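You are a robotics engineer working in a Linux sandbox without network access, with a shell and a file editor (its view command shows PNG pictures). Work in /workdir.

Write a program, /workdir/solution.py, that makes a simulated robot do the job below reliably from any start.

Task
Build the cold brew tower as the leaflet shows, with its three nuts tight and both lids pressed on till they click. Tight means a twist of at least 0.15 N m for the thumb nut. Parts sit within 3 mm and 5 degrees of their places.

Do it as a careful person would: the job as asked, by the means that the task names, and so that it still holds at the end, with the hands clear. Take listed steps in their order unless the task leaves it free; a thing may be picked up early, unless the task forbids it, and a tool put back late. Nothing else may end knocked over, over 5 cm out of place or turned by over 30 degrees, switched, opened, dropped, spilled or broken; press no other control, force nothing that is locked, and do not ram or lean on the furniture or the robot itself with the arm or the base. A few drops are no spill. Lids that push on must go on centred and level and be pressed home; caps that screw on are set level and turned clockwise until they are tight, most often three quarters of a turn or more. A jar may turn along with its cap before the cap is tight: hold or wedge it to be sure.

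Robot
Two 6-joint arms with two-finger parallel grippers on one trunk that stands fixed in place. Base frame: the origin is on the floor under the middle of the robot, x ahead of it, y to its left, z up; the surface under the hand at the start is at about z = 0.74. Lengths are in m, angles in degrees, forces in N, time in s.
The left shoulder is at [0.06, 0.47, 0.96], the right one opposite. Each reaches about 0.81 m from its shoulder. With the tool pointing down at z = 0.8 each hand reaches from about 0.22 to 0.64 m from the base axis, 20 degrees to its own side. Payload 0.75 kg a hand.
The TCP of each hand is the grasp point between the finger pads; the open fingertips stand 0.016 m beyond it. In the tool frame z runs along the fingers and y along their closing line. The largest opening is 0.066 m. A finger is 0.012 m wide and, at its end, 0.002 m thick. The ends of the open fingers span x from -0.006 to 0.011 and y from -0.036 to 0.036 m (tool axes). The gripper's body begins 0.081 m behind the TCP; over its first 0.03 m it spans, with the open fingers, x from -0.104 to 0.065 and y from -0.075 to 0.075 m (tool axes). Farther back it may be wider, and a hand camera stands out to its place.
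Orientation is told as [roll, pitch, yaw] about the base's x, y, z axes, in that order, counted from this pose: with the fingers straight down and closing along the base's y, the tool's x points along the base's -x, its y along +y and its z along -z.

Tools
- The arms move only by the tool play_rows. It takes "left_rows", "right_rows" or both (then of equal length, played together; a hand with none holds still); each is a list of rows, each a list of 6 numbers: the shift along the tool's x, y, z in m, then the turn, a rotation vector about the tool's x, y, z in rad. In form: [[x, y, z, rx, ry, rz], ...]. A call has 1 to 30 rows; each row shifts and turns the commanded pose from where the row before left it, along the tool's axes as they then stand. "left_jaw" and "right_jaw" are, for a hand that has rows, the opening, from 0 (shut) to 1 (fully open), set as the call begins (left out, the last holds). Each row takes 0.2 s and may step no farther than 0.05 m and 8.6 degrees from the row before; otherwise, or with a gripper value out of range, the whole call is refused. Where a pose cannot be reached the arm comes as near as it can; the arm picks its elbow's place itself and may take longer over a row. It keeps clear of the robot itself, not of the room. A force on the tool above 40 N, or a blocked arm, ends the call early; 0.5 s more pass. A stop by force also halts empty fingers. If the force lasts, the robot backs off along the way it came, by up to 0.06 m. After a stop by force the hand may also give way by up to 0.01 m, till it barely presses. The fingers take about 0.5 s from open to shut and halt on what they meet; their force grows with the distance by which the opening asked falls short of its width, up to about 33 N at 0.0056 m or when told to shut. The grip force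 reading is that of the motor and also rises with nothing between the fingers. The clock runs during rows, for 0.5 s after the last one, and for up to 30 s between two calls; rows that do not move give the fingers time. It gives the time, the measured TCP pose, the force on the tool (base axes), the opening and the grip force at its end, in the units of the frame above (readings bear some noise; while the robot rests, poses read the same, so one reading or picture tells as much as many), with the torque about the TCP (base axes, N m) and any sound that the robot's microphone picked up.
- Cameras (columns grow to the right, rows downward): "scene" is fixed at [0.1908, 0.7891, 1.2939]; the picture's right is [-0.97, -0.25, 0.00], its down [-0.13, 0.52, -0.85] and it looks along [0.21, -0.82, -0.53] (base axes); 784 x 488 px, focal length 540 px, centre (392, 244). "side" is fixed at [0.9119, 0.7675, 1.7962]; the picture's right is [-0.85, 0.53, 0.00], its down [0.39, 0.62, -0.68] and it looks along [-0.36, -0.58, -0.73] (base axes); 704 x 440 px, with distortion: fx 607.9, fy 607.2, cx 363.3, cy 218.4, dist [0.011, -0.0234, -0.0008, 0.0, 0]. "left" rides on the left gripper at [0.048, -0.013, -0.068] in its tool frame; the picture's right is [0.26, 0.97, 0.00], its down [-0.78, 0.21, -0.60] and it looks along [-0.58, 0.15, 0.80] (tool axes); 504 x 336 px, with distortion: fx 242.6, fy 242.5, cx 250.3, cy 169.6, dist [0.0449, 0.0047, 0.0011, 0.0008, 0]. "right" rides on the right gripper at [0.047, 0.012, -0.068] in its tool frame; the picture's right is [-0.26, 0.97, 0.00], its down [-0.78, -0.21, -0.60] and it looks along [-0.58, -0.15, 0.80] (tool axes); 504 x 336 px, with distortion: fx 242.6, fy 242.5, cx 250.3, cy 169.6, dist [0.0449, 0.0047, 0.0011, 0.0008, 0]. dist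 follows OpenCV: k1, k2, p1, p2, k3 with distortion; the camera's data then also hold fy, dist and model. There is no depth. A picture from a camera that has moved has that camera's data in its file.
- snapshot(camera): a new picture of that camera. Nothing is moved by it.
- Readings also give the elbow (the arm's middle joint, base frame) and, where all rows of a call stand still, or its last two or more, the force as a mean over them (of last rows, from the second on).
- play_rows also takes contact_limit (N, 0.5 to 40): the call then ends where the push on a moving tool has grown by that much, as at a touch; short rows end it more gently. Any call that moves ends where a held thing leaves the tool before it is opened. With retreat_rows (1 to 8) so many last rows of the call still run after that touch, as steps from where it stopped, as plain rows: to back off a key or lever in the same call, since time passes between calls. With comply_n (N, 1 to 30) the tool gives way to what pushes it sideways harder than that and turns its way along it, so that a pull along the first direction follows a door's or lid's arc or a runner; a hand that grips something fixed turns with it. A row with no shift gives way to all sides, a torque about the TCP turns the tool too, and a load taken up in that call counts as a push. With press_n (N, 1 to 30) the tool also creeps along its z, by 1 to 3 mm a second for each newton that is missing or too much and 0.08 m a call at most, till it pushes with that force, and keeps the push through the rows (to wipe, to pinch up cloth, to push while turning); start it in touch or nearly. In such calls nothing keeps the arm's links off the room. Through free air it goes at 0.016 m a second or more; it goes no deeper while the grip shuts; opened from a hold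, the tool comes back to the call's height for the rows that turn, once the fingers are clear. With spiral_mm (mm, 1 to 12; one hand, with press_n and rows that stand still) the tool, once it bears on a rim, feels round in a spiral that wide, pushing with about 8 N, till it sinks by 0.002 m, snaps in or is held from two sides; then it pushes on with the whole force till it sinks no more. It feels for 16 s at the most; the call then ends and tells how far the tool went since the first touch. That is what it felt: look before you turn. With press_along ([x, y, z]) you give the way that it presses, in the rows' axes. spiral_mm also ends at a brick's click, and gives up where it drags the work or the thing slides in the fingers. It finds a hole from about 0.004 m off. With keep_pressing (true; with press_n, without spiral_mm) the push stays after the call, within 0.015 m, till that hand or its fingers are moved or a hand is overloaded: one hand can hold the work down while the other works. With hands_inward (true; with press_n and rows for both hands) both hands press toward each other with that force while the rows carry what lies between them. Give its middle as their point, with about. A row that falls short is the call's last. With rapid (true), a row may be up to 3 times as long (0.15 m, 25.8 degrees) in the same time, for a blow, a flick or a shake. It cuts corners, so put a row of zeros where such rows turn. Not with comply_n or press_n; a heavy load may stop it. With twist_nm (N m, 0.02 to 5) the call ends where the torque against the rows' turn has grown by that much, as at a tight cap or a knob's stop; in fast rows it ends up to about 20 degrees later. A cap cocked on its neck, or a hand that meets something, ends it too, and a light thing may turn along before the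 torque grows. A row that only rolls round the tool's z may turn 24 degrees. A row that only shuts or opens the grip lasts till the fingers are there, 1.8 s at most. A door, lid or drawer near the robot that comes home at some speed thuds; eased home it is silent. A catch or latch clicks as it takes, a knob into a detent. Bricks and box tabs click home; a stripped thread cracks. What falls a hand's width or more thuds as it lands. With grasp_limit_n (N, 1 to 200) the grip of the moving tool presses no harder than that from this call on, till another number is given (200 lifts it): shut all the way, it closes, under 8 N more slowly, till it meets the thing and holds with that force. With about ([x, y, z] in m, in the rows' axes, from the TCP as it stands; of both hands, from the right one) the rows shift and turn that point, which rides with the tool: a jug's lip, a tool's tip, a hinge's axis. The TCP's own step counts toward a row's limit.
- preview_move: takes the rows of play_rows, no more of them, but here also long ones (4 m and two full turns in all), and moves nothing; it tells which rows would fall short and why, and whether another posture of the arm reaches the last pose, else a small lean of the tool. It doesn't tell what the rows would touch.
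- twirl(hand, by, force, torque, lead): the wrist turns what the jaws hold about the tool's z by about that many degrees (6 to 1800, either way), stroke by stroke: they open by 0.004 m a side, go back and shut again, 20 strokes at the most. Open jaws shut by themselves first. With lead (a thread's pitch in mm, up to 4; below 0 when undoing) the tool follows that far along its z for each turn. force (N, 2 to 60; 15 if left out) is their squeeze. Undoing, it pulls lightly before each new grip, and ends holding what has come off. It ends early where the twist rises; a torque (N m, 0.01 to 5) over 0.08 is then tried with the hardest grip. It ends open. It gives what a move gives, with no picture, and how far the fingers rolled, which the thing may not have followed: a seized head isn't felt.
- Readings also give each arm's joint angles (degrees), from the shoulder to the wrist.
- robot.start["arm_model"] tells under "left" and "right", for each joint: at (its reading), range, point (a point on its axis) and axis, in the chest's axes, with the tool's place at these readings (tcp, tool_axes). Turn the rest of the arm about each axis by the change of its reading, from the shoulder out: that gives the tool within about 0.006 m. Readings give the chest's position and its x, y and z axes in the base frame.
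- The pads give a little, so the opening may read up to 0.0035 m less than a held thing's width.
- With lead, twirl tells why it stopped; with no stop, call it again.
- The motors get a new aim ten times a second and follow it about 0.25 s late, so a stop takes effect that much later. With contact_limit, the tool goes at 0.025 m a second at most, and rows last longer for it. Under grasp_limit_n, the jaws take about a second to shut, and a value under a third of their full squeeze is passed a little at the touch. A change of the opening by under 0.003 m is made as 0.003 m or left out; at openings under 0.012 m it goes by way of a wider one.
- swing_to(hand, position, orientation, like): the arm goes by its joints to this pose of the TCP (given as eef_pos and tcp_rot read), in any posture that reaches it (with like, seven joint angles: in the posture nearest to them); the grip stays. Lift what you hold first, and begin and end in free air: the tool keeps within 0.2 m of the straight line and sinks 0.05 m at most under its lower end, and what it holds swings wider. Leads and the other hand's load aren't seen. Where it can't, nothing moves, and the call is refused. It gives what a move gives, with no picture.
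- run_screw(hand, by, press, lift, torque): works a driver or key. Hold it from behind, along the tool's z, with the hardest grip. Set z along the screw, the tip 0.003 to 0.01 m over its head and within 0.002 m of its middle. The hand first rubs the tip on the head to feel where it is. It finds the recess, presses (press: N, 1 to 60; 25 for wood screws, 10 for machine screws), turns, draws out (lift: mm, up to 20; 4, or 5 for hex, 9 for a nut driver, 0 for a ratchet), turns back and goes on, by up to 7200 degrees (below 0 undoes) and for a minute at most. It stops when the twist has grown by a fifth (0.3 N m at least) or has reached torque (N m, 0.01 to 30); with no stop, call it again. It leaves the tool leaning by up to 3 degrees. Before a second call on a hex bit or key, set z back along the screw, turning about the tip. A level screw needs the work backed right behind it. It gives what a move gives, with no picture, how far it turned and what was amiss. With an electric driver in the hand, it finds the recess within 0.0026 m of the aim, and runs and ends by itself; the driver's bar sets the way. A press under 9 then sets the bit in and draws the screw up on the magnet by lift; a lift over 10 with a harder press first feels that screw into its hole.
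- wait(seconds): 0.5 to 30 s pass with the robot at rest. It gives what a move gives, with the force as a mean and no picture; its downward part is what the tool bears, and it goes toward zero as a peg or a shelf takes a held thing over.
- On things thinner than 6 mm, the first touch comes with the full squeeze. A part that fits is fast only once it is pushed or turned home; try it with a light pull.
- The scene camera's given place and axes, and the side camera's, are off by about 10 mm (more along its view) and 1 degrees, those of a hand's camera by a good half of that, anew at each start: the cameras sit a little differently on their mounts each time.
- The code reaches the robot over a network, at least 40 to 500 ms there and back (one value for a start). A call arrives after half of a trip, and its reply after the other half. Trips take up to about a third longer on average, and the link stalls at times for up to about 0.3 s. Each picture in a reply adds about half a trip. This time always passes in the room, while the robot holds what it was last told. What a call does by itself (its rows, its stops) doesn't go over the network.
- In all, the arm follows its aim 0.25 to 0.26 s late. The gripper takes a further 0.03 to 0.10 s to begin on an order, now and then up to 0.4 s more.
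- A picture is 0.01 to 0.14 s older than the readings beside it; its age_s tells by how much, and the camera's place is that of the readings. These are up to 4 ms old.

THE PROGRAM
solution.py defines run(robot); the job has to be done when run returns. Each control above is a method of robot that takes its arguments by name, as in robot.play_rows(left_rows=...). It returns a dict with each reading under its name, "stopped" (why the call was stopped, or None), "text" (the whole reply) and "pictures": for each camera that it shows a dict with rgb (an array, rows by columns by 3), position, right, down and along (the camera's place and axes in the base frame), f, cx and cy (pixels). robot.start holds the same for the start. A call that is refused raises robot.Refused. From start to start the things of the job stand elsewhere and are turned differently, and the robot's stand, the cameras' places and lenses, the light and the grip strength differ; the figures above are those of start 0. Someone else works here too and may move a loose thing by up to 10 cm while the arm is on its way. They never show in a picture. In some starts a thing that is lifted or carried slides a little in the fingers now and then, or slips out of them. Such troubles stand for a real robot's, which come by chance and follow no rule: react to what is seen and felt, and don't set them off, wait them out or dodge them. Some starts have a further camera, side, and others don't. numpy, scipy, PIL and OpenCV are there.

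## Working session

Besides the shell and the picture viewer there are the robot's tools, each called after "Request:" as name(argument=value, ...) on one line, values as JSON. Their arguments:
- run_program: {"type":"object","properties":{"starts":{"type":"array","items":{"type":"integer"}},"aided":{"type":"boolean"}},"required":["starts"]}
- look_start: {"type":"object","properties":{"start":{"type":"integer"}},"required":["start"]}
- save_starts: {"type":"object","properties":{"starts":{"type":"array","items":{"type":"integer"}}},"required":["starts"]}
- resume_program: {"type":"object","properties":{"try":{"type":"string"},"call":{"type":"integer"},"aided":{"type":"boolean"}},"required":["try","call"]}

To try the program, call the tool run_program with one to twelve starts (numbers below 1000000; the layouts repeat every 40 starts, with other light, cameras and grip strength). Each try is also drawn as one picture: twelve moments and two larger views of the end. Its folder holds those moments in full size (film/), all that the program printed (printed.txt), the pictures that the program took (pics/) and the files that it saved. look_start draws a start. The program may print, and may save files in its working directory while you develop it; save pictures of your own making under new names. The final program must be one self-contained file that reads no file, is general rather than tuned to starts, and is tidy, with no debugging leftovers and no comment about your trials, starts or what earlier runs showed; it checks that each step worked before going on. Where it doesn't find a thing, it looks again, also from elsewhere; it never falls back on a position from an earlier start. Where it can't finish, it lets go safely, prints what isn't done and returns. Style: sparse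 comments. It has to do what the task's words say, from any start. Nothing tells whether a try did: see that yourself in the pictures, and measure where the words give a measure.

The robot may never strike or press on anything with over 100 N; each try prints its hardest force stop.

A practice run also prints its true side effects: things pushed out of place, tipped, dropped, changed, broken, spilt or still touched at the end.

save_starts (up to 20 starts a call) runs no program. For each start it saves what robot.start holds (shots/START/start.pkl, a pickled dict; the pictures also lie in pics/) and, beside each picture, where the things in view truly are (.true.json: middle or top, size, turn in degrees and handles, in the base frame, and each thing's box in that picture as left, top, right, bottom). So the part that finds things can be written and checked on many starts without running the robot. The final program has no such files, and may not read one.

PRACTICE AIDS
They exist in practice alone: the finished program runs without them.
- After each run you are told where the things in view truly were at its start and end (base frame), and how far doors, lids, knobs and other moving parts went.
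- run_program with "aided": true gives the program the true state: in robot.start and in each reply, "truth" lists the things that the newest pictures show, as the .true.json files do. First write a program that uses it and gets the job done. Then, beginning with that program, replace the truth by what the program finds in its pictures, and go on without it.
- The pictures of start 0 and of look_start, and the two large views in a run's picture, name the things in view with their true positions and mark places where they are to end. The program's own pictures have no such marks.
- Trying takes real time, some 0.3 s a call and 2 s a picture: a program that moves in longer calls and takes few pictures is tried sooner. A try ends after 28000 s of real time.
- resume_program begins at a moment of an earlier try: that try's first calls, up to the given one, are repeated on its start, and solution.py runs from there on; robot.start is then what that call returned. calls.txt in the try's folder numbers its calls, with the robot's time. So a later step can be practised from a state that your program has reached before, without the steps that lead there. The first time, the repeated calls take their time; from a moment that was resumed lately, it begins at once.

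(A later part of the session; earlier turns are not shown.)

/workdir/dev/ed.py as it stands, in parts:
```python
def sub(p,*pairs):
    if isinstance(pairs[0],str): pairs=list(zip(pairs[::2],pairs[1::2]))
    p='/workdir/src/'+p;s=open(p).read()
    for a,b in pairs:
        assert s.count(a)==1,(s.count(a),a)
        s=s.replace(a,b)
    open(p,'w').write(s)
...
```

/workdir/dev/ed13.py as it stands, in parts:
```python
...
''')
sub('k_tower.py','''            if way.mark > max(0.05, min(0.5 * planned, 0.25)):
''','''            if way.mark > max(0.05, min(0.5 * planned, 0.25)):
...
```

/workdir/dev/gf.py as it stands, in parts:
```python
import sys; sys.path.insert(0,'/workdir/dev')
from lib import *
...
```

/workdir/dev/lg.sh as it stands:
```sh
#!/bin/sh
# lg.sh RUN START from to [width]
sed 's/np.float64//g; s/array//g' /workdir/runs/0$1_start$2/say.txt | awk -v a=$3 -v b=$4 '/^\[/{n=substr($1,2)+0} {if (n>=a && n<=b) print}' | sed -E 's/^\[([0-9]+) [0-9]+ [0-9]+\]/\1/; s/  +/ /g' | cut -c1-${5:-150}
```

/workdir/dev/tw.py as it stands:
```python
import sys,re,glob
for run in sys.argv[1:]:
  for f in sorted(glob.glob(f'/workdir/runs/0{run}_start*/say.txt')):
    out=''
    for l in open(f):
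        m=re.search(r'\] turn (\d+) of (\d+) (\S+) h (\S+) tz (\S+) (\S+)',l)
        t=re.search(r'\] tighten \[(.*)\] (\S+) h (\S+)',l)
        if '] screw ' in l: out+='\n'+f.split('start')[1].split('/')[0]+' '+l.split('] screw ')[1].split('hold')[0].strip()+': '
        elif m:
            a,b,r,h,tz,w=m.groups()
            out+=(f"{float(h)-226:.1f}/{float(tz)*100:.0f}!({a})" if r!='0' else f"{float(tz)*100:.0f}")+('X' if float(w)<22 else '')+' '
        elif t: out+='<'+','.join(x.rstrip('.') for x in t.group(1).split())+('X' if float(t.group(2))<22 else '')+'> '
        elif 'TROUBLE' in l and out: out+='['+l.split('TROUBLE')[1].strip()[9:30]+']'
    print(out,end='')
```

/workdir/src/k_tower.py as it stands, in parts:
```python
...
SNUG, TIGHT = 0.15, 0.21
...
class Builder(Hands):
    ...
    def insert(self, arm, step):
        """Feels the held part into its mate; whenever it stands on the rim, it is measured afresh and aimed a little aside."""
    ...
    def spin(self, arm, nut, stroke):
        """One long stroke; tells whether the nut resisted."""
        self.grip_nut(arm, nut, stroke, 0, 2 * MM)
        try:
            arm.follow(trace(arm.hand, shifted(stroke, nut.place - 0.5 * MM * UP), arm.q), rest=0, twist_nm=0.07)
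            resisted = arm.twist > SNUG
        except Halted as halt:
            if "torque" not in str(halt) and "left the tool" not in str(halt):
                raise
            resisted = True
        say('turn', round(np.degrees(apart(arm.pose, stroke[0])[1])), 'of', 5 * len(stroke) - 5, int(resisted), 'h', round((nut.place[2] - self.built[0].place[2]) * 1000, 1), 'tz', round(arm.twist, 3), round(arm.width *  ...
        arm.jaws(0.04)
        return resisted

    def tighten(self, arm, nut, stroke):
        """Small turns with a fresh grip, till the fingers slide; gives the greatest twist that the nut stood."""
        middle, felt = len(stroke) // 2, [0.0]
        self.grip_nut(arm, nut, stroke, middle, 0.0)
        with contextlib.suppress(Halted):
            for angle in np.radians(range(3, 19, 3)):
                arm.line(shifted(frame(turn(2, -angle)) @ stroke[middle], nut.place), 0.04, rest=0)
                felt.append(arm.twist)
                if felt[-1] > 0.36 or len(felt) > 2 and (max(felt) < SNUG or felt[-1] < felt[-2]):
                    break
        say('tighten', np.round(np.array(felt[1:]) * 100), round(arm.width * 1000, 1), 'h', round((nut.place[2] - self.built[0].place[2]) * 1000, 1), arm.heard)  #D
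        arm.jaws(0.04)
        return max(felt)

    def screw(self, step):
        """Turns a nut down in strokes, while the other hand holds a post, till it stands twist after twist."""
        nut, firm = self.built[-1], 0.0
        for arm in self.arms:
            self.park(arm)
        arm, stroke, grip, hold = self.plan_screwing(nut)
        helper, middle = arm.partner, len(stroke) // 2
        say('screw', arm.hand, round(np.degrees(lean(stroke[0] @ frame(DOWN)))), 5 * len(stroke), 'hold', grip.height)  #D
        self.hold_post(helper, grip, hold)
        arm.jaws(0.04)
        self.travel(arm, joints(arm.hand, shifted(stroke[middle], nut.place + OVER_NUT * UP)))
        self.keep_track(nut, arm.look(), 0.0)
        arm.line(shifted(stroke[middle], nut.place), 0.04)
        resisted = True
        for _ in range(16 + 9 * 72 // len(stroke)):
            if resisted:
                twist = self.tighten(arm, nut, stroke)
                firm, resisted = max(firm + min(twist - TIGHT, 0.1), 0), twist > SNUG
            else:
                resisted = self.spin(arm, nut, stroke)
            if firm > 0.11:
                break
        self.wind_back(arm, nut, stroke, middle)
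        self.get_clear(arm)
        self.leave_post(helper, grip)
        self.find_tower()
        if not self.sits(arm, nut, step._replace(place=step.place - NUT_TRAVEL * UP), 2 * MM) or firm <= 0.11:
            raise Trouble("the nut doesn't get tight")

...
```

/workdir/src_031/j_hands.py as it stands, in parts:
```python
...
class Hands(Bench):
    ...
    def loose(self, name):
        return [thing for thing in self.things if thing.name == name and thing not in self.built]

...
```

Request:
run_program(starts=[115,170,165,120,125,75,121,116,128,87,146,162])

```text
start 115: the program ran to its end; ended at 1208 s after 598 calls; force stops 0; side effects: none; picture: runs/034_start115/film.png
truly, at the start (base frame, m): tower base middle [0.498, -0.026, 0.858], turned 84.0 degrees; bamboo sleeve middle [0.567, 0.382, 0.792], turned 88.0 degrees; bamboo sleeve middle [0.565, 0.332, 0.792], turned 88.0 degrees; bamboo sleeve middle [0.564, 0.282, 0.792], turned 88.0 degrees; bamboo sleeve middle [0.562, 0.232, 0.792], turned 88.0 degrees; bamboo sleeve middle [0.56, 0.182, 0.792], turned 88.0 degrees; bamboo sleeve middle [0.558, 0.132, 0.792], turned 88.0 degrees; round shelf middle [0.359, 0.344, 0.759], turned -92.0 degrees; round shelf middle [0.353, 0.186, 0.759], turned -92.0 degrees; cork coaster middle [0.324, -0.274, 0.751], turned 90.0 degrees; coffee beaker middle [0.517, -0.298, 0.775], turned 93.0 degrees; narrow brew cup middle [0.645, -0.373, 0.772], turned -92.0 degrees; filter disc middle [0.391, -0.312, 0.776], turned -97.0 degrees; wide water tank middle [0.515, -0.477, 0.781], turned -127.0 degrees; drip needle middle [0.442, -0.474, 0.789], turned 90.0 degrees; thumb nut middle [0.486, 0.34, 0.754], turned 88.0 degrees
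truly, at the end (base frame, m): tower base middle [0.343, -0.015, 0.858], turned 20.0 degrees; bamboo sleeve middle [0.567, 0.382, 0.792], turned 88.0 degrees; bamboo sleeve middle [0.566, 0.332, 0.792], turned 88.0 degrees; bamboo sleeve middle [0.564, 0.282, 0.792], turned 88.0 degrees; bamboo sleeve middle [0.562, 0.232, 0.792], turned 88.0 degrees; bamboo sleeve middle [0.56, 0.182, 0.792], turned 88.0 degrees; bamboo sleeve middle [0.558, 0.132, 0.792], turned 88.0 degrees; round shelf middle [0.359, 0.344, 0.759], turned -92.0 degrees; round shelf middle [0.353, 0.186, 0.759], turned -92.0 degrees; cork coaster middle [0.324, -0.274, 0.751], turned 90.0 degrees; coffee beaker middle [0.517, -0.298, 0.775], turned 93.0 degrees; narrow brew cup middle [0.645, -0.373, 0.772], turned -92.0 degrees; filter disc middle [0.391, -0.312, 0.776], turned -97.0 degrees; wide water tank middle [0.515, -0.477, 0.781], turned -127.0 degrees; drip needle middle [0.442, -0.474, 0.789], turned 90.0 degrees; thumb nut middle [0.486, 0.34, 0.754], turned 88.0 degrees
[598 1208 1263] real 1263 cpu 80

start 170: the program ran to its end; ended at 1928 s after 974 calls; force stops 0; side effects: none; picture: runs/034_start170/film.png
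truly, at the start (base frame, m): tower base middle [0.43, -0.121, 0.858], turned 28.0 degrees; bamboo sleeve middle [0.546, 0.303, 0.792], turned 92.0 degrees; bamboo sleeve middle [0.547, 0.253, 0.792], turned 92.0 degrees; bamboo sleeve middle [0.549, 0.203, 0.792], turned 92.0 degrees; bamboo sleeve middle [0.55, 0.153, 0.792], turned 92.0 degrees; bamboo sleeve middle [0.552, 0.103, 0.792], turned 92.0 degrees; bamboo sleeve middle [0.553, 0.053, 0.792], turned 92.0 degrees; round shelf middle [0.34, 0.25, 0.759], turned -88.0 degrees; round shelf middle [0.345, 0.092, 0.759], turned -88.0 degrees; cork coaster middle [0.369, -0.307, 0.751], turned 66.0 degrees; coffee beaker middle [0.517, -0.327, 0.775], turned -26.0 degrees; narrow brew cup middle [0.593, -0.233, 0.772], turned -180.0 degrees; filter disc middle [0.424, -0.436, 0.776], turned 87.0 degrees; wide water tank middle [0.399, -0.608, 0.776], turned 44.0 degrees; drip needle middle [0.45, -0.514, 0.789], turned 90.0 degrees; thumb nut middle [0.467, 0.255, 0.754], turned 92.0 degrees
truly, at the end (base frame, m): tower base middle [0.328, -0.081, 0.858], turned 2.0 degrees; bamboo sleeve middle [0.546, 0.303, 0.792], turned 92.0 degrees; bamboo sleeve middle [0.547, 0.253, 0.792], turned 92.0 degrees; bamboo sleeve middle [0.549, 0.203, 0.792], turned 92.0 degrees; bamboo sleeve middle [0.55, 0.153, 0.792], turned 92.0 degrees; bamboo sleeve middle [0.552, 0.103, 0.792], turned 92.0 degrees; bamboo sleeve middle [0.553, 0.053, 0.792], turned 92.0 degrees; round shelf middle [0.34, 0.25, 0.759], turned -88.0 degrees; round shelf middle [0.345, 0.092, 0.759], turned -88.0 degrees; cork coaster middle [0.369, -0.307, 0.751], turned 66.0 degrees; coffee beaker middle [0.517, -0.327, 0.775], turned -26.0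 degrees; narrow brew cup middle [0.593, -0.233, 0.772], turned -180.0 degrees; filter disc middle [0.424, -0.436, 0.776], turned 87.0 degrees; wide water tank middle [0.399, -0.608, 0.776], turned 44.0 degrees; drip needle middle [0.45, -0.514, 0.789], turned 90.0 degrees; thumb nut middle [0.467, 0.255, 0.754], turned 92.0 degrees
[974 1928 1893] real 1893 cpu 88

start 165: the program ran to its end; ended at 1230 s after 590 calls; force stops 0; side effects: none; picture: runs/034_start165/film.png
truly, at the start (base frame, m): tower base middle [0.482, -0.131, 0.858], turned 23.0 degrees; bamboo sleeve middle [0.565, 0.3, 0.792], turned 90.0 degrees; bamboo sleeve middle [0.565, 0.25, 0.792], turned 90.0 degrees; bamboo sleeve middle [0.565, 0.2, 0.792], turned 90.0 degrees; bamboo sleeve middle [0.565, 0.15, 0.792], turned 90.0 degrees; bamboo sleeve middle [0.565, 0.1, 0.792], turned 90.0 degrees; bamboo sleeve middle [0.565, 0.05, 0.792], turned 90.0 degrees; round shelf middle [0.358, 0.254, 0.759], turned -90.0 degrees; round shelf middle [0.358, 0.096, 0.759], turned -90.0 degrees; cork coaster middle [0.332, -0.314, 0.751], turned 64.0 degrees; coffee beaker middle [0.577, -0.294, 0.775], turned -40.0 degrees; narrow brew cup middle [0.659, -0.417, 0.772], turned 27.0 degrees; filter disc middle [0.392, -0.393, 0.776], turned 7.0 degrees; wide water tank middle [0.533, -0.513, 0.781], turned -103.0 degrees; drip needle middle [0.45, -0.526, 0.789], turned 91.0 degrees; thumb nut middle [0.485, 0.255, 0.754], turned 90.0 degrees
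truly, at the end (base frame, m): tower base middle [0.335, -0.067, 0.858], turned 23.0 degrees; bamboo sleeve middle [0.565, 0.3, 0.792], turned 90.0 degrees; bamboo sleeve middle [0.565, 0.25, 0.792], turned 90.0 degrees; bamboo sleeve middle [0.565, 0.2, 0.792], turned 90.0 degrees; bamboo sleeve middle [0.565, 0.15, 0.792], turned 90.0 degrees; bamboo sleeve middle [0.565, 0.1, 0.792], turned 90.0 degrees; bamboo sleeve middle [0.565, 0.05, 0.792], turned 90.0 degrees; round shelf middle [0.358, 0.254, 0.759], turned -90.0 degrees; round shelf middle [0.358, 0.096, 0.759], turned -90.0 degrees; cork coaster middle [0.332, -0.314, 0.751], turned 64.0 degrees; coffee beaker middle [0.577, -0.294, 0.775], turned -40.0 degrees; narrow brew cup middle [0.659, -0.417, 0.772], turned 27.0 degrees; filter disc middle [0.392, -0.393, 0.776], turned 7.0 degrees; wide water tank middle [0.533, -0.513, 0.781], turned -103.0 degrees; drip needle middle [0.45, -0.526, 0.789], turned 91.0 degrees; thumb nut middle [0.485, 0.255, 0.754], turned 90.0 degrees
[590 1230 1290] real 1290 cpu 86

start 120: the program ran to its end; ended at 1238 s after 570 calls; force stops 0; side effects: none; picture: runs/034_start120/film.png
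truly, at the start (base frame, m): tower base middle [0.48, -0.045, 0.858], turned 57.0 degrees; bamboo sleeve middle [0.549, 0.371, 0.792], turned 92.0 degrees; bamboo sleeve middle [0.551, 0.321, 0.792], turned 92.0 degrees; bamboo sleeve middle [0.552, 0.271, 0.792], turned 92.0 degrees; bamboo sleeve middle [0.554, 0.221, 0.792], turned 92.0 degrees; bamboo sleeve middle [0.556, 0.171, 0.792], turned 92.0 degrees; bamboo sleeve middle [0.557, 0.121, 0.792], turned 92.0 degrees; round shelf middle [0.344, 0.318, 0.759], turned -88.0 degrees; round shelf middle [0.349, 0.16, 0.759], turned -88.0 degrees; cork coaster middle [0.313, -0.262, 0.751], turned 90.0 degrees; coffee beaker middle [0.55, -0.254, 0.775], turned 72.0 degrees; narrow brew cup middle [0.541, -0.387, 0.777], turned -105.0 degrees; filter disc middle [0.416, -0.326, 0.776], turned -153.0 degrees; wide water tank middle [0.563, -0.563, 0.776], turned -40.0 degrees; drip needle middle [0.431, -0.461, 0.789], turned 90.0 degrees; thumb nut middle [0.471, 0.323, 0.754], turned 92.0 degrees
truly, at the end (base frame, m): tower base middle [0.341, -0.019, 0.858], turned 17.0 degrees; bamboo sleeve middle [0.549, 0.371, 0.792], turned 92.0 degrees; bamboo sleeve middle [0.551, 0.321, 0.792], turned 92.0 degrees; bamboo sleeve middle [0.552, 0.271, 0.792], turned 92.0 degrees; bamboo sleeve middle [0.554, 0.221, 0.792], turned 92.0 degrees; bamboo sleeve middle [0.556, 0.171, 0.792], turned 92.0 degrees; bamboo sleeve middle [0.557, 0.121, 0.792], turned 92.0 degrees; round shelf middle [0.344, 0.318, 0.759], turned -88.0 degrees; round shelf middle [0.349, 0.16, 0.759], turned -88.0 degrees; cork coaster middle [0.313, -0.262, 0.751], turned 90.0 degrees; coffee beaker middle [0.55, -0.254, 0.775], turned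 72.0 degrees; narrow brew cup middle [0.541, -0.387, 0.777], turned -105.0 degrees; filter disc middle [0.416, -0.326, 0.776], turned -153.0 degrees; wide water tank middle [0.563, -0.563, 0.776], turned -40.0 degrees; drip needle middle [0.431, -0.461, 0.789], turned 90.0 degrees; thumb nut middle [0.471, 0.323, 0.754], turned 92.0 degrees
[570 1238 1286] real 1286 cpu 72

start 125: the program ran to its end; ended at 1249 s after 618 calls; force stops 0; side effects: none; picture: runs/034_start125/film.png
truly, at the start (base frame, m): tower base middle [0.482, -0.131, 0.858], turned 23.0 degrees; bamboo sleeve middle [0.565, 0.3, 0.792], turned 90.0 degrees; bamboo sleeve middle [0.565, 0.25, 0.792], turned 90.0 degrees; bamboo sleeve middle [0.565, 0.2, 0.792], turned 90.0 degrees; bamboo sleeve middle [0.565, 0.15, 0.792], turned 90.0 degrees; bamboo sleeve middle [0.565, 0.1, 0.792], turned 90.0 degrees; bamboo sleeve middle [0.565, 0.05, 0.792], turned 90.0 degrees; round shelf middle [0.358, 0.254, 0.759], turned -90.0 degrees; round shelf middle [0.358, 0.096, 0.759], turned -90.0 degrees; cork coaster middle [0.332, -0.314, 0.751], turned 64.0 degrees; coffee beaker middle [0.577, -0.295, 0.775], turned -40.0 degrees; narrow brew cup middle [0.659, -0.417, 0.772], turned 27.0 degrees; filter disc middle [0.392, -0.393, 0.776], turned 7.0 degrees; wide water tank middle [0.532, -0.513, 0.781], turned -103.0 degrees; drip needle middle [0.45, -0.526, 0.789], turned 91.0 degrees; thumb nut middle [0.485, 0.255, 0.754], turned 90.0 degrees
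truly, at the end (base frame, m): tower base middle [0.338, -0.076, 0.858], turned 18.0 degrees; bamboo sleeve middle [0.565, 0.3, 0.792], turned 90.0 degrees; bamboo sleeve middle [0.565, 0.25, 0.792], turned 90.0 degrees; bamboo sleeve middle [0.565, 0.2, 0.792], turned 90.0 degrees; bamboo sleeve middle [0.565, 0.15, 0.792], turned 90.0 degrees; bamboo sleeve middle [0.565, 0.1, 0.792], turned 90.0 degrees; bamboo sleeve middle [0.565, 0.05, 0.792], turned 90.0 degrees; round shelf middle [0.358, 0.254, 0.759], turned -90.0 degrees; round shelf middle [0.358, 0.096, 0.759], turned -90.0 degrees; cork coaster middle [0.332, -0.314, 0.751], turned 64.0 degrees; coffee beaker middle [0.577, -0.295, 0.775], turned -40.0 degrees; narrow brew cup middle [0.659, -0.417, 0.772], turned 27.0 degrees; filter disc middle [0.392, -0.393, 0.776], turned 7.0 degrees; wide water tank middle [0.532, -0.513, 0.781], turned -103.0 degrees; drip needle middle [0.45, -0.526, 0.789], turned 91.0 degrees; thumb nut middle [0.485, 0.255, 0.754], turned 90.0 degrees
[618 1249 1315] real 1315 cpu 72

start 75: the program ran to its end; ended at 1588 s after 792 calls; force stops 0; side effects: none; picture: runs/034_start75/film.png
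truly, at the start (base frame, m): tower base middle [0.498, -0.026, 0.858], turned 84.0 degrees; bamboo sleeve middle [0.567, 0.382, 0.792], turned 88.0 degrees; bamboo sleeve middle [0.565, 0.332, 0.792], turned 88.0 degrees; bamboo sleeve middle [0.564, 0.282, 0.792], turned 88.0 degrees; bamboo sleeve middle [0.562, 0.232, 0.792], turned 88.0 degrees; bamboo sleeve middle [0.56, 0.182, 0.792], turned 88.0 degrees; bamboo sleeve middle [0.558, 0.132, 0.792], turned 88.0 degrees; round shelf middle [0.359, 0.344, 0.759], turned -92.0 degrees; round shelf middle [0.353, 0.186, 0.759], turned -92.0 degrees; cork coaster middle [0.324, -0.274, 0.751], turned 90.0 degrees; coffee beaker middle [0.517, -0.298, 0.775], turned 93.0 degrees; narrow brew cup middle [0.645, -0.373, 0.772], turned -92.0 degrees; filter disc middle [0.391, -0.312, 0.776], turned -97.0 degrees; wide water tank middle [0.515, -0.477, 0.781], turned -127.0 degrees; drip needle middle [0.442, -0.474, 0.789], turned 90.0 degrees; thumb nut middle [0.486, 0.34, 0.754], turned 88.0 degrees
truly, at the end (base frame, m): tower base middle [0.351, -0.015, 0.858], turned 19.0 degrees; bamboo sleeve middle [0.567, 0.382, 0.792], turned 88.0 degrees; bamboo sleeve middle [0.566, 0.332, 0.792], turned 88.0 degrees; bamboo sleeve middle [0.564, 0.282, 0.792], turned 88.0 degrees; bamboo sleeve middle [0.562, 0.232, 0.792], turned 88.0 degrees; bamboo sleeve middle [0.56, 0.182, 0.792], turned 88.0 degrees; bamboo sleeve middle [0.558, 0.132, 0.792], turned 88.0 degrees; round shelf middle [0.359, 0.344, 0.759], turned -92.0 degrees; round shelf middle [0.353, 0.186, 0.759], turned -92.0 degrees; cork coaster middle [0.324, -0.274, 0.751], turned 90.0 degrees; coffee beaker middle [0.517, -0.298, 0.775], turned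 93.0 degrees; narrow brew cup middle [0.645, -0.373, 0.772], turned -92.0 degrees; filter disc middle [0.391, -0.312, 0.776], turned -97.0 degrees; wide water tank middle [0.515, -0.477, 0.781], turned -127.0 degrees; drip needle middle [0.442, -0.474, 0.789], turned 90.0 degrees; thumb nut middle [0.486, 0.34, 0.754], turned 88.0 degrees
[792 1588 1588] real 1588 cpu 83

start 121: the program ran to its end; ended at 1110 s after 550 calls; force stops 0; side effects: none; picture: runs/034_start121/film.png
truly, at the start (base frame, m): tower base middle [0.388, 0.056, 0.858], turned -83.0 degrees; bamboo sleeve middle [0.558, 0.472, 0.792], turned 90.0 degrees; bamboo sleeve middle [0.558, 0.422, 0.792], turned 90.0 degrees; bamboo sleeve middle [0.558, 0.372, 0.792], turned 90.0 degrees; bamboo sleeve middle [0.559, 0.322, 0.792], turned 90.0 degrees; bamboo sleeve middle [0.559, 0.272, 0.792], turned 90.0 degrees; bamboo sleeve middle [0.559, 0.222, 0.792], turned 90.0 degrees; round shelf middle [0.351, 0.424, 0.759], turned -90.0 degrees; round shelf middle [0.352, 0.266, 0.759], turned -90.0 degrees; cork coaster middle [0.31, -0.137, 0.751], turned -1.0 degrees; coffee beaker middle [0.556, -0.144, 0.775], turned -45.0 degrees; narrow brew cup middle [0.568, -0.297, 0.777], turned -98.0 degrees; filter disc middle [0.656, -0.368, 0.771], turned 79.0 degrees; wide water tank middle [0.458, -0.446, 0.776], turned -79.0 degrees; drip needle middle [0.45, -0.364, 0.789], turned 90.0 degrees; thumb nut middle [0.478, 0.426, 0.754], turned 90.0 degrees
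truly, at the end (base frame, m): tower base middle [0.341, -0.012, 0.858], turned -93.0 degrees; bamboo sleeve middle [0.558, 0.472, 0.792], turned 90.0 degrees; bamboo sleeve middle [0.558, 0.422, 0.792], turned 90.0 degrees; bamboo sleeve middle [0.558, 0.372, 0.792], turned 90.0 degrees; bamboo sleeve middle [0.559, 0.322, 0.792], turned 90.0 degrees; bamboo sleeve middle [0.559, 0.272, 0.792], turned 90.0 degrees; bamboo sleeve middle [0.559, 0.222, 0.792], turned 90.0 degrees; round shelf middle [0.351, 0.424, 0.759], turned -90.0 degrees; round shelf middle [0.352, 0.266, 0.759], turned -90.0 degrees; cork coaster middle [0.31, -0.137, 0.751], turned -1.0 degrees; coffee beaker middle [0.556, -0.144, 0.775], turned -45.0 degrees; narrow brew cup middle [0.568, -0.297, 0.777], turned -98.0 degrees; filter disc middle [0.656, -0.368, 0.771], turned 79.0 degrees; wide water tank middle [0.458, -0.446, 0.776], turned -79.0 degrees; drip needle middle [0.45, -0.364, 0.789], turned 90.0 degrees; thumb nut middle [0.478, 0.426, 0.754], turned 90.0 degrees
[550 1110 1176] real 1176 cpu 72

start 116: the program ran to its end; ended at 1313 s after 561 calls; force stops 0; side effects: none; picture: runs/034_start116/film.png
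truly, at the start (base frame, m): tower base middle [0.437, -0.169, 0.858], turned 129.0 degrees; bamboo sleeve middle [0.615, 0.25, 0.792], turned 90.0 degrees; bamboo sleeve middle [0.615, 0.2, 0.792], turned 90.0 degrees; bamboo sleeve middle [0.615, 0.15, 0.792], turned 90.0 degrees; bamboo sleeve middle [0.615, 0.1, 0.792], turned 90.0 degrees; bamboo sleeve middle [0.615, 0.05, 0.792], turned 90.0 degrees; bamboo sleeve middle [0.615, 0.0, 0.792], turned 90.0 degrees; round shelf middle [0.408, 0.204, 0.759], turned -90.0 degrees; round shelf middle [0.408, 0.046, 0.759], turned -90.0 degrees; cork coaster middle [0.366, -0.353, 0.751], turned -95.0 degrees; coffee beaker middle [0.561, -0.341, 0.775], turned -122.0 degrees; narrow brew cup middle [0.598, -0.504, 0.777], turned 3.0 degrees; filter disc middle [0.487, -0.417, 0.776], turned -139.0 degrees; wide water tank middle [0.472, -0.662, 0.776], turned -170.0 degrees; drip needle middle [0.5, -0.564, 0.789], turned 90.0 degrees; thumb nut middle [0.535, 0.205, 0.754], turned 90.0 degrees
truly, at the end (base frame, m): tower base middle [0.366, -0.12, 0.858], turned 133.0 degrees; bamboo sleeve middle [0.615, 0.25, 0.792], turned 90.0 degrees; bamboo sleeve middle [0.615, 0.2, 0.792], turned 90.0 degrees; bamboo sleeve middle [0.615, 0.15, 0.792], turned 90.0 degrees; bamboo sleeve middle [0.615, 0.1, 0.792], turned 90.0 degrees; bamboo sleeve middle [0.615, 0.05, 0.792], turned 90.0 degrees; bamboo sleeve middle [0.615, 0.0, 0.792], turned 90.0 degrees; round shelf middle [0.408, 0.204, 0.759], turned -90.0 degrees; round shelf middle [0.408, 0.046, 0.759], turned -90.0 degrees; cork coaster middle [0.366, -0.353, 0.751], turned -95.0 degrees; coffee beaker middle [0.561, -0.341, 0.775], turned -122.0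 degrees; narrow brew cup middle [0.598, -0.504, 0.777], turned 3.0 degrees; filter disc middle [0.487, -0.417, 0.776], turned -139.0 degrees; wide water tank middle [0.472, -0.662, 0.776], turned -170.0 degrees; drip needle middle [0.5, -0.564, 0.789], turned 90.0 degrees; thumb nut middle [0.535, 0.205, 0.754], turned 90.0 degrees
[561 1312 1340] real 1339 cpu 83

start 128: the program ran to its end; ended at 1274 s after 510 calls; force stops 0; side effects: none; picture: runs/034_start128/film.png
truly, at the start (base frame, m): tower base middle [0.535, 0.128, 0.858], turned -170.0 degrees; bamboo sleeve middle [0.615, 0.519, 0.792], turned 91.0 degrees; bamboo sleeve middle [0.615, 0.469, 0.792], turned 91.0 degrees; bamboo sleeve middle [0.616, 0.419, 0.792], turned 91.0 degrees; bamboo sleeve middle [0.617, 0.369, 0.792], turned 91.0 degrees; bamboo sleeve middle [0.618, 0.319, 0.792], turned 91.0 degrees; bamboo sleeve middle [0.618, 0.269, 0.792], turned 91.0 degrees; round shelf middle [0.408, 0.47, 0.759], turned -89.0 degrees; round shelf middle [0.411, 0.312, 0.759], turned -89.0 degrees; cork coaster middle [0.419, -0.087, 0.751], turned 34.0 degrees; coffee beaker middle [0.588, -0.11, 0.775], turned -96.0 degrees; narrow brew cup middle [0.725, -0.255, 0.772], turned -161.0 degrees; filter disc middle [0.473, -0.403, 0.771], turned -57.0 degrees; wide water tank middle [0.509, -0.222, 0.781], turned 95.0 degrees; drip needle middle [0.486, -0.29, 0.789], turned 87.0 degrees; thumb nut middle [0.535, 0.473, 0.754], turned 91.0 degrees
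truly, at the end (base frame, m): tower base middle [0.373, 0.081, 0.858], turned 146.0 degrees; bamboo sleeve middle [0.615, 0.519, 0.792], turned 91.0 degrees; bamboo sleeve middle [0.616, 0.469, 0.792], turned 91.0 degrees; bamboo sleeve middle [0.616, 0.419, 0.792], turned 91.0 degrees; bamboo sleeve middle [0.617, 0.369, 0.792], turned 91.0 degrees; bamboo sleeve middle [0.618, 0.319, 0.792], turned 91.0 degrees; bamboo sleeve middle [0.618, 0.269, 0.792], turned 91.0 degrees; round shelf middle [0.409, 0.47, 0.759], turned -89.0 degrees; round shelf middle [0.411, 0.312, 0.759], turned -89.0 degrees; cork coaster middle [0.419, -0.087, 0.751], turned 34.0 degrees; coffee beaker middle [0.588, -0.11, 0.775], turned -96.0 degrees; narrow brew cup middle [0.725, -0.255, 0.772], turned -161.0 degrees; filter disc middle [0.473, -0.403, 0.771], turned -57.0 degrees; wide water tank middle [0.509, -0.222, 0.781], turned 95.0 degrees; drip needle middle [0.486, -0.29, 0.789], turned 87.0 degrees; thumb nut middle [0.536, 0.473, 0.754], turned 91.0 degrees
[510 1273 1286] real 1286 cpu 74

start 87: the program ran to its end; ended at 1157 s after 588 calls; force stops 0; side effects: none; picture: runs/034_start87/film.png
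truly, at the start (base frame, m): tower base middle [0.497, -0.025, 0.858], turned -125.0 degrees; bamboo sleeve middle [0.609, 0.401, 0.792], turned 90.0 degrees; bamboo sleeve middle [0.609, 0.351, 0.792], turned 90.0 degrees; bamboo sleeve middle [0.609, 0.301, 0.792], turned 90.0 degrees; bamboo sleeve middle [0.609, 0.251, 0.792], turned 90.0 degrees; bamboo sleeve middle [0.609, 0.201, 0.792], turned 90.0 degrees; bamboo sleeve middle [0.609, 0.151, 0.792], turned 90.0 degrees; round shelf middle [0.402, 0.355, 0.759], turned -90.0 degrees; round shelf middle [0.402, 0.197, 0.759], turned -90.0 degrees; cork coaster middle [0.411, -0.394, 0.751], turned -3.0 degrees; coffee beaker middle [0.721, -0.377, 0.77], turned 87.0 degrees; narrow brew cup middle [0.576, -0.347, 0.777], turned -151.0 degrees; filter disc middle [0.49, -0.279, 0.776], turned -154.0 degrees; wide water tank middle [0.614, -0.439, 0.781], turned -92.0 degrees; drip needle middle [0.49, -0.409, 0.789], turned 90.0 degrees; thumb nut middle [0.529, 0.356, 0.754], turned 90.0 degrees
truly, at the end (base frame, m): tower base middle [0.358, -0.018, 0.858], turned -116.0 degrees; bamboo sleeve middle [0.609, 0.401, 0.792], turned 90.0 degrees; bamboo sleeve middle [0.609, 0.351, 0.792], turned 90.0 degrees; bamboo sleeve middle [0.609, 0.301, 0.792], turned 90.0 degrees; bamboo sleeve middle [0.609, 0.251, 0.792], turned 90.0 degrees; bamboo sleeve middle [0.609, 0.201, 0.792], turned 90.0 degrees; bamboo sleeve middle [0.609, 0.151, 0.792], turned 90.0 degrees; round shelf middle [0.402, 0.355, 0.759], turned -90.0 degrees; round shelf middle [0.402, 0.197, 0.759], turned -90.0 degrees; cork coaster middle [0.411, -0.394, 0.751], turned -3.0 degrees; coffee beaker middle [0.721, -0.377, 0.77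], turned 87.0 degrees; narrow brew cup middle [0.576, -0.347, 0.777], turned -151.0 degrees; filter disc middle [0.49, -0.279, 0.776], turned -154.0 degrees; wide water tank middle [0.614, -0.439, 0.781], turned -92.0 degrees; drip needle middle [0.49, -0.409, 0.789], turned 90.0 degrees; thumb nut middle [0.529, 0.356, 0.754], turned 90.0 degrees
[588 1157 1203] real 1202 cpu 71

start 146: the program ran to its end; ended at 1226 s after 600 calls; force stops 0; side effects: none; picture: runs/034_start146/film.png
truly, at the start (base frame, m): tower base middle [0.475, -0.117, 0.858], turned 27.0 degrees; bamboo sleeve middle [0.597, 0.314, 0.792], turned 93.0 degrees; bamboo sleeve middle [0.6, 0.264, 0.792], turned 93.0 degrees; bamboo sleeve middle [0.602, 0.214, 0.792], turned 93.0 degrees; bamboo sleeve middle [0.604, 0.164, 0.792], turned 93.0 degrees; bamboo sleeve middle [0.607, 0.115, 0.792], turned 93.0 degrees; bamboo sleeve middle [0.609, 0.065, 0.792], turned 93.0 degrees; round shelf middle [0.393, 0.259, 0.759], turned -87.0 degrees; round shelf middle [0.4, 0.101, 0.759], turned -87.0 degrees; cork coaster middle [0.41, -0.315, 0.751], turned 19.0 degrees; coffee beaker middle [0.592, -0.321, 0.775], turned 88.0 degrees; narrow brew cup middle [0.729, -0.469, 0.772], turned 52.0 degrees; filter disc middle [0.498, -0.398, 0.776], turned -82.0 degrees; wide water tank middle [0.528, -0.598, 0.776], turned -35.0 degrees; drip needle middle [0.487, -0.517, 0.789], turned 88.0 degrees; thumb nut middle [0.52, 0.266, 0.754], turned 93.0 degrees
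truly, at the end (base frame, m): tower base middle [0.358, -0.065, 0.858], turned 17.0 degrees; bamboo sleeve middle [0.597, 0.314, 0.792], turned 93.0 degrees; bamboo sleeve middle [0.6, 0.264, 0.792], turned 93.0 degrees; bamboo sleeve middle [0.602, 0.214, 0.792], turned 93.0 degrees; bamboo sleeve middle [0.604, 0.164, 0.792], turned 93.0 degrees; bamboo sleeve middle [0.607, 0.115, 0.792], turned 93.0 degrees; bamboo sleeve middle [0.609, 0.065, 0.792], turned 93.0 degrees; round shelf middle [0.393, 0.259, 0.759], turned -87.0 degrees; round shelf middle [0.4, 0.101, 0.759], turned -87.0 degrees; cork coaster middle [0.41, -0.315, 0.751], turned 19.0 degrees; coffee beaker middle [0.592, -0.321, 0.775], turned 88.0 degrees; narrow brew cup middle [0.729, -0.469, 0.772], turned 52.0 degrees; filter disc middle [0.498, -0.398, 0.776], turned -82.0 degrees; wide water tank middle [0.528, -0.598, 0.776], turned -35.0 degrees; drip needle middle [0.487, -0.517, 0.789], turned 88.0 degrees; thumb nut middle [0.52, 0.266, 0.754], turned 93.0 degrees
[600 1226 1317] real 1317 cpu 74

start 162: the program ran to its end; ended at 1383 s after 613 calls; force stops 0; side effects: none; picture: runs/034_start162/film.png
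truly, at the start (base frame, m): tower base middle [0.54, 0.015, 0.858], turned 110.0 degrees; bamboo sleeve middle [0.602, 0.419, 0.792], turned 89.0 degrees; bamboo sleeve middle [0.601, 0.369, 0.792], turned 89.0 degrees; bamboo sleeve middle [0.6, 0.319, 0.792], turned 89.0 degrees; bamboo sleeve middle [0.6, 0.269, 0.792], turned 89.0 degrees; bamboo sleeve middle [0.599, 0.219, 0.792], turned 89.0 degrees; bamboo sleeve middle [0.598, 0.169, 0.792], turned 89.0 degrees; round shelf middle [0.394, 0.376, 0.759], turned -91.0 degrees; round shelf middle [0.392, 0.218, 0.759], turned -91.0 degrees; cork coaster middle [0.374, -0.208, 0.751], turned 89.0 degrees; coffee beaker middle [0.583, -0.188, 0.775], turned 13.0 degrees; narrow brew cup middle [0.586, -0.278, 0.777], turned -167.0 degrees; filter disc middle [0.497, -0.235, 0.776], turned -37.0 degrees; wide water tank middle [0.44, -0.508, 0.776], turned -5.0 degrees; drip needle middle [0.492, -0.408, 0.789], turned 89.0 degrees; thumb nut middle [0.521, 0.376, 0.754], turned 89.0 degrees
truly, at the end (base frame, m): tower base middle [0.363, -0.011, 0.858], turned 132.0 degrees; bamboo sleeve middle [0.602, 0.419, 0.792], turned 89.0 degrees; bamboo sleeve middle [0.601, 0.369, 0.792], turned 89.0 degrees; bamboo sleeve middle [0.6, 0.319, 0.792], turned 89.0 degrees; bamboo sleeve middle [0.6, 0.269, 0.792], turned 89.0 degrees; bamboo sleeve middle [0.599, 0.219, 0.792], turned 89.0 degrees; bamboo sleeve middle [0.598, 0.169, 0.792], turned 89.0 degrees; round shelf middle [0.394, 0.376, 0.759], turned -91.0 degrees; round shelf middle [0.392, 0.218, 0.759], turned -91.0 degrees; cork coaster middle [0.374, -0.208, 0.751], turned 89.0 degrees; coffee beaker middle [0.583, -0.188, 0.775], turned 13.0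 degrees; narrow brew cup middle [0.586, -0.278, 0.777], turned -167.0 degrees; filter disc middle [0.497, -0.235, 0.776], turned -37.0 degrees; wide water tank middle [0.44, -0.508, 0.776], turned -5.0 degrees; drip needle middle [0.492, -0.408, 0.789], turned 89.0 degrees; thumb nut middle [0.521, 0.376, 0.754], turned 89.0 degrees
[613 1383 1376] real 1376 cpu 72
```

```bash
cd /workdir; python3 dev/tw.py 34
```

```text
115 right 12 145: <12,11> 10 12 8 10 6 6 7 10 14 5 8 8 14 14 12 -2.2/-24!(8) <22,29,25> <15,23,22> <11,25,28,28> 
115 left 0 205: <9,8> 8 9 10 8 6 8 8 6 7 8 1.9/-21!(120) <11,21,14> <20,3> <26,28,25> <17,21,23,27,25> 
116 right 0 205: <8,6> 8 6 7 9 11 10 10 6.2/-8!(17) <10,8> 8 11 8 4.4/-20!(105) <10,18,19,29,30,26> <25,18> 
116 right 0 205: <13,9> 6 12 11 9 11 7 10 8 11 9 4.0/-19!(115) <19,24,18> <24,28,29,25> 
120 right 12 150: <7,12> 8 3 6.1/16!(145) <7,11> 5 6 9 9 4 7 6 5 8 6 4 1.2/-16!(62) <27,18> <14,24,17> <17,26,29,31,26> 
120 left 0 205: <6,5> 9 11 8 9 10 10 9 11 7 6 1.0/-16!(131) <21,23,15> <26,28,24> <13,18,24,25,32,28> 
121 right 12 135: <10,-0> 9 8 5 13 12 10 10 4 8 9 10 5 3.4/15!(130) <13,8> 6 3.0/16!(130) <5,7> 14 1.9/-11!(58) <22,24,15> <25,23> <23,20> <22,21> <24,20> 
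121 left 0 205: <5,5> 11 7 9 9 6 7 8 7 8 7 1.3/-13!(100) <26,25> <15,27,24> 
125 right 0 205: <8,12> 8 9 9 13 7.0/-10!(161) <6,9> 9 13 11 9 11 3.7/-27!(110) <15,14> <16,17,16> <14,13> 3.4/-31!(25) <23,21> <18,17> <23,19> <21,14> <21,14> <25,20> <24,15> <17,16> <23,18> <18,18,18> <25,21> <23,23> <21,23,18> 
125 right 0 205: <10,9> 7 11 10 11 8 8 7 10 10 9 5.1/-29!(130) <30,30,30> <11,11> 4.8/-22!(18) <8,18,27,29,32,25> <14,17,22,33,33> 
128 left 0 205: <10,11> 8 11 14 6 8 10 10 8 9 9 2.8/-16!(106) <24,26,27,26> <29,24> 
128 left 0 205: <12,7> 9 12 13 9 6 9 9 10 10 7 2.9/-22!(103) <14,15> 2.4/-19!(51)X <14,21,17X> <34,30> <28,24> 
146 right 4 205: <8,12> 8 12 10 5 13 7 14 14 10 8 3.2/-26!(99) <27,27> <5,19,26,25> <25,25,27,25> 
146 right 0 205: <8,7> 5 10 8.1/-6!(4) <4,6> 8.0/-8!(44) <5,6> 8.2/-4!(4) <4,10> 6 8 4 6.5/-4!(2) <8,8> 7 5.6/-7!(2) <12,9> 8 5.2/-8!(14) <10,7> 7 7 8 3.6/-17!(25) <25,24> <28,27> <9,29,34,28> 
162 right 22 120: <9,-1> 14 10 4.8/16!(115) <10,-0> 13 10 7 8 10 2.8/16!(115) <13,10> 8 3 9 9 1.5/23!(115) <8,4> 15 5 7 0.3/-8!(115) <21,14> <15,24,18> <22,14> <23,10> <24,5> <21,18> <20,18> <27,23> 
162 left 0 205: <8,12> 9 11 9 12 9 9 12 10 3.6/-8!(169) <7,9> 2.6/-6!(2) <9,12> 6 2.0/-29!(135) <17,25,25> <21,20> <20,15> <18,20,26,27,29,39> 
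165 right 0 205: <10,11> 9 6 7 8.3/-8!(11) <8,8> 10 7 10 8 10 11 13 4.4/-14!(97) <24,30,23> <32,25> 
165 right 0 205: <9,12> 8 4 9 12 10 8 8 11 11 8 5.4/-13!(106) <23,26,25> <12,21,28,26> 
170 right 0 205: <10,12> 5 5 9 10 10 11 10 9 10 8 0.8/-25!(109) <13,10> 0.6/-21!(9) <16,14> <11,14> 0.6/-8!(164)X [the nut can't be made]
170 right 0 205: <20,28,32,26> <26,31,35,31> 
170 right 0 205: <10,7> 7 10 8 10 6 11 9 11 8 11 -0.2/-26!(135) <9,21,24,28,28,28> <9,12> -0.5/-13!(1) <9,10> -0.2/-19!(1) <13,2> -0.6/-10!(25) <11,6> -0.4/-12!(1) <12,15> -0.4/-8!(24) <13,13> -0.2/-14!(2) <12,5> -0.2/-16!(1) <16,6> <11,9> -0.6/-16!(22) <11,10> [the nut doesn't get t]
170 right 0 205: <11,1> 0.5/-14!(3) <16,8> <15,0> 0.6/-13!(1) <10,7> 0.6/-21!(1) <12,9> 0.5/-16!(1) <16,12> <10,13> 0.5/-15!(23) <10,6> 0.7/-14!(1) <15,5> 0.8/-17!(2) <7,9> 0.3/-4!(175)X [the nut can't be made]
170 right 0 205: <15,17,11> <18,17> <20,18> <22,16> <19,20,12> <21,18> <19,16> <16,21,10> <18,12> <20,3> <16,14> <18,21,15> <22,18> <25,16> <21,22,18> <22,10> <19,23,15> <22,19> <25,18> 
75 right 12 140: <6,8> 12 6 3 13 8 10 1.5/18!(135) <10,8> 6 9 9 14 6 9 6 10 -1.4/-14!(122) <23,18> <21,12> <18,17> <17,21,11> <17,16> <17,16> <18,17> <16,24,13> <23,19> <25,18> <23,22> 
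75 left 0 205: <10,5> 9 7 9 8 10 12 10 10 9 12 2.9/-8!(112) <5,15> 2.8/-21!(2) <2,9> 2.6/-25!(2) <15,15,21,23,25,26> <18,9> <18,15> <16,14> <20,14> <16,12> <14,18,13> <15,14> 2.2/-19!(1) <18,16> <21,19> <19,17> <17,22,19> <13,21,14> <22,26,12> [the nut doesn't get t]
75 left 0 205: <24,23> <31,23> 
87 right 12 125: <3,9> 8 6 6 6 13 9 4 5 5 3 4 7 11 7 7 7 9 0.9/-17!(69) <16,15> <16,20,14> <14,13> 0.6/-22!(16) <19,22,19> <24,25,27,26> <22,30,30,29> 
87 left 0 205: <8,6> 7.1/-7!(107) <8,8> 6 11 8 10 12 8 8 9 7 2.0/-15!(166) <7,14> 1.2/-23!(15) <33,35,30> <36> 
```

```bash
cd /workdir; python3 - <<'E'
import sys; sys.path.insert(0,'/workdir/dev')
from ed import *
sub('k_tower.py','twist_nm=0.07','twist_nm=0.09',
'''            for angle in np.radians(range(3, 19, 3)):''','''            for angle in np.radians(range(4, 29, 4)):''',
'''                if felt[-1] > 0.36 or len(felt) > 2 and (max(felt) < SNUG or felt[-1] < felt[-2]):''','''                if felt[-1] > 0.36 or max(felt) > max(felt[-1] + 0.02, 0.19):''',
'''        resisted = True
        for _ in range(16 + 9 * 72 // len(stroke)):
            if resisted:
                twist = self.tighten(arm, nut, stroke)
                firm, resisted = max(firm + min(twist - TIGHT, 0.1), 0), twist > SNUG
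            else:
                resisted = self.spin(arm, nut, stroke)
            if firm > 0.11:
                break
''','''        resisted = False
        for _ in range(16 + 9 * 72 // len(stroke)):
            if resisted:
                twist = self.tighten(arm, nut, stroke)
                firm, resisted = firm + (twist > TIGHT) + 0.5 * (twist > TIGHT + 0.06), twist > SNUG
            else:
                firm, resisted = 0, self.spin(arm, nut, stroke)
            if firm >= 3:
                break
''','or firm <= 0.11:','or firm < 3:','nut, firm = self.built[-1], 0.0','nut, firm = self.built[-1], 0',
'''        """One long stroke; tells whether the nut resisted."""''','''        """One long stroke; tells whether the nut resisted. The wrist springs back from a stop, which leaves the nut loose."""''')
E
dev/lg.sh 31 162 0 9999 190 | awk '/===== tank/{p=1} p' | grep -v viewpoints | head -48
```

```text
1563 ===== tank
1573 inspect tank 1.41 [ 0.1 0.06 -1.4 ] [ 448.45 -505.92 738.88]
1573 plan tank right 1.34 (0.0, 20, 0.054, ([ 1., 32., 98., -14., 66., 147.]))
1578 last look 0.52 232.0 1.18 [ 0.51 -0. -0.26]
1582 reach [-0.16 -0.26 0.39] [ 0.9 -0.3 1.4]
1583 grip 57.7 [-0.85 -0.05 -0.89]
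1585 in hand 1 [1.14] 1.17 [673.] pad [1.12 1.49 0.76] foot [1.27 1.93 0.79] [ 0.21 0.44 -0.14] 57.7 arms [0. 0. 0.]
1585 bring 1.35 [[55.0, 26.0, 55.0, -1.0, 78.0, 3.0], [55.0, 25.0, 66.0, -1.0, 69.0, 3.0]]
1588 in hand 1 [1.22] 1.24 [673.] pad [0.07 0.07 0.09] foot [0.22 0.06 0.1 ] [-0.11 0.12 0.04] 57.7 arms [0. 0. 0.]
1597 in hand 1 [1.14] 1.13 [673. 272. 364.] pad [-0.04 0.02 -0.03] foot [-0.12 -0.09 -0.04] [ 0.08 -0.14 0.23] 57.7 arms [ 1.6 2.51 -0.97]
1597 gauge 771/1308 302/425 686/1129 [0.47 0.69 0.62] tower [-0.98 -1.65 -1.15] [ 0.09 0.02 -0.54] local [0.05 0.06 0.24] foot [-0.16 -0.1 -0.07]
1597 off [ 0.06 1.75 28.9 ] 0.1 1.35
1605 probed [ 0.15 0.13 19.26] [ -0.3 -0.19 -12.75] [1. 1.1 0.3]
1612 in hand 1 [1.17] 1.15 [667. 350. 224.] pad [ 0. -0.02 0.03] foot [ 0.04 -0.09 0.03] [-0.19 -0.03 -0.22] 57.7 arms [ 1.05 2.11 -1.05]
1612 gauge 731/1239 284/429 649/1051 [0.41 0.64 0.71] tower [-0.02 0.14 0.18] [0.07 0.01 0.22] local [0. 0.03 0.11] foot [ 0.03 -0.02 0.01]
1612 in? [ 0.31 -15.09 0.36]
1613 lower -2 [ 0.38 -0.47 1.67] [ 4.1 6.1 -0.2]
1620 tower 0.7 [0.69 0.72] [482. 352.] [0.5 0.62 0.2 ] [-0. 0.09 -0.12] 0.19 arms [-0.36 0.37 0.52]
1620 CHECK tank 0.37 [2.56 0.25 0.13] [ 3.22 -1.82]
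1625 tower 0.71 [0.69 0.72 0.72 0.73] [481. 352. 344. 437.] [0.1 0.18 0.15] [-0.01 0.06 0.01] 0.25 arms [-0.42 0.46 0.23]
1625 CHECK tank 0.39 [-0.31 -3.35 -1.93] [ 1.09 -1.55]
1625 hangs 0.51 [-0.78 -1.48 11.76] 2.829892814612145
1625 TROUBLE Trouble("the tank isn't in its place")
1632 tower 0.82 [0.77 0.88] [1007. 958.] [ 0.09 0.6 -0.01] [-0.06 -0.06 0.01] 0.21 arms [-0.55 1.29 0.68]
1632 tower 0.82 [0.77 0.88] [1007. 958.] [ 0.02 -0.01 0.01] [-0.04 -0.04 -0.03] 0.2 arms [-0.54 1.29 0.69]
1632 tower 0.82 [0.76 0.88] [1007. 958.] [ 0.02 -0.01 0. ] [-0.03 -0.02 0.03] 0.21 arms [-0.54 1.28 0.7 ]
1636 tower 0.66 [0.6 0.7] [378. 459.] [ 0.35 -0.24 -0.06] [ 0.02 -0.03 0.33] 0.18 arms [ 0.2 -0.19 0.34]
1636 CHECK tank 0.47 [-0.78 1.29 -0.8 ] [-1.6 1.7]
1640 tower 0.69 [0.6 0.7 0.69 0.78] [377. 459. 435. 410.] [ 0.17 0. -0. ] [-0.02 -0.03 -0.04] 0.19 arms [ 0.33 -0.28 0.38]
1640 CHECK tank 0.45 [ 0.37 1.98 -0.21] [-2.48 1.51]
1640 hangs 0.58 [ 0.72 0.45 10.17] 5.307304216023768
1656 guesses [((0.3), 'tank', [345.0, -181.0, 777.0], 0, 0), ((0.26), 'tank', [257.0, -183.0, 779.0], 0, 0), ((0.24), 'tank', [336.0, -185.0, 773.0], 91, -173), ((0.24), 'tank', [268.0, -163
1656 stock 0.16 doubt ['tank'] wanted ['tank'] found []
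1674 guesses [((0.31), 'tank', [352.0, -178.0, 780.0], 0, 0), ((0.29), 'tank', [279.0, 249.0, 778.0], 0, 0), ((0.26), 'tank', [353.0, -234.0, 779.0], 0, 0), ((0.24), 'tank', [351.0, -297.0, 
1674 stock 0.25 doubt ['tank'] wanted ['tank'] found []
1708 guesses [((0.34), 'tank', [776.0, -539.0, 777.0], 0, 0), ((0.31), 'tank', [352.0, -178.0, 780.0], 0, 0), ((0.31), 'tank', [768.0, -580.0, 768.0], 94, 172), ((0.24), 'tank', [338.0, 428.
1708 stock 2.0 doubt ['tank'] wanted ['tank'] found []
1708 TROUBLE Trouble('the tank is nowhere to be seen')
1714 tower 0.86 [0.84 0.87] [950. 841.] [-0.23 0.73 0.18] [ 0.03 -0.02 -0.39] 0.15 arms [-0.67 1.64 0.77]
1714 tower 0.86 [0.84 0.88] [950. 841.] [0. 0.01 0.1 ] [ 0.02 -0.01 -0. ] 0.13 arms [-0.66 1.65 0.84]
1714 tower 0.86 [0.84 0.88] [950. 841.] [0. 0. 0.05] [ 0.01 -0.01 0. ] 0.12 arms [-0.66 1.65 0.89]
1718 tower 0.7 [0.61 0.78] [306. 301.] [-0.1 -0.72 -0.13] [-0.02 0.01 -0.04] 0.14 arms [-0.24 1.09 0.61]
1718 CHECK tank 0.44 [-0.43 1.79 0.5 ] [-1.72 1.73]
1722 tower 0.71 [0.6 0.73 0.79 0.69] [305. 300. 391. 388.] [-0. -0.29 -0.11] [-0.03 0.01 -0.15] 0.18 arms [-0.51 0.68 0.85]
1722 CHECK tank 0.38 [-0.36 1.36 0.62] [-1.76 1.94]
1722 hangs 0.55 [-1.34 -1.74 11.71] 2.25067066686071
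1740 guesses [((0.36), 'tank', [218.0, -123.0, 777.0], 0, 0), ((0.35), 'tank', [217.0, -137.0, 776.0], 87, -89), ((0.29), 'tank', [209.0, -103.0, 779.0], 0, 0), ((0.22), 'tank', [345.0, -178
1740 stock 0.16 doubt ['tank'] wanted ['tank'] found []
```

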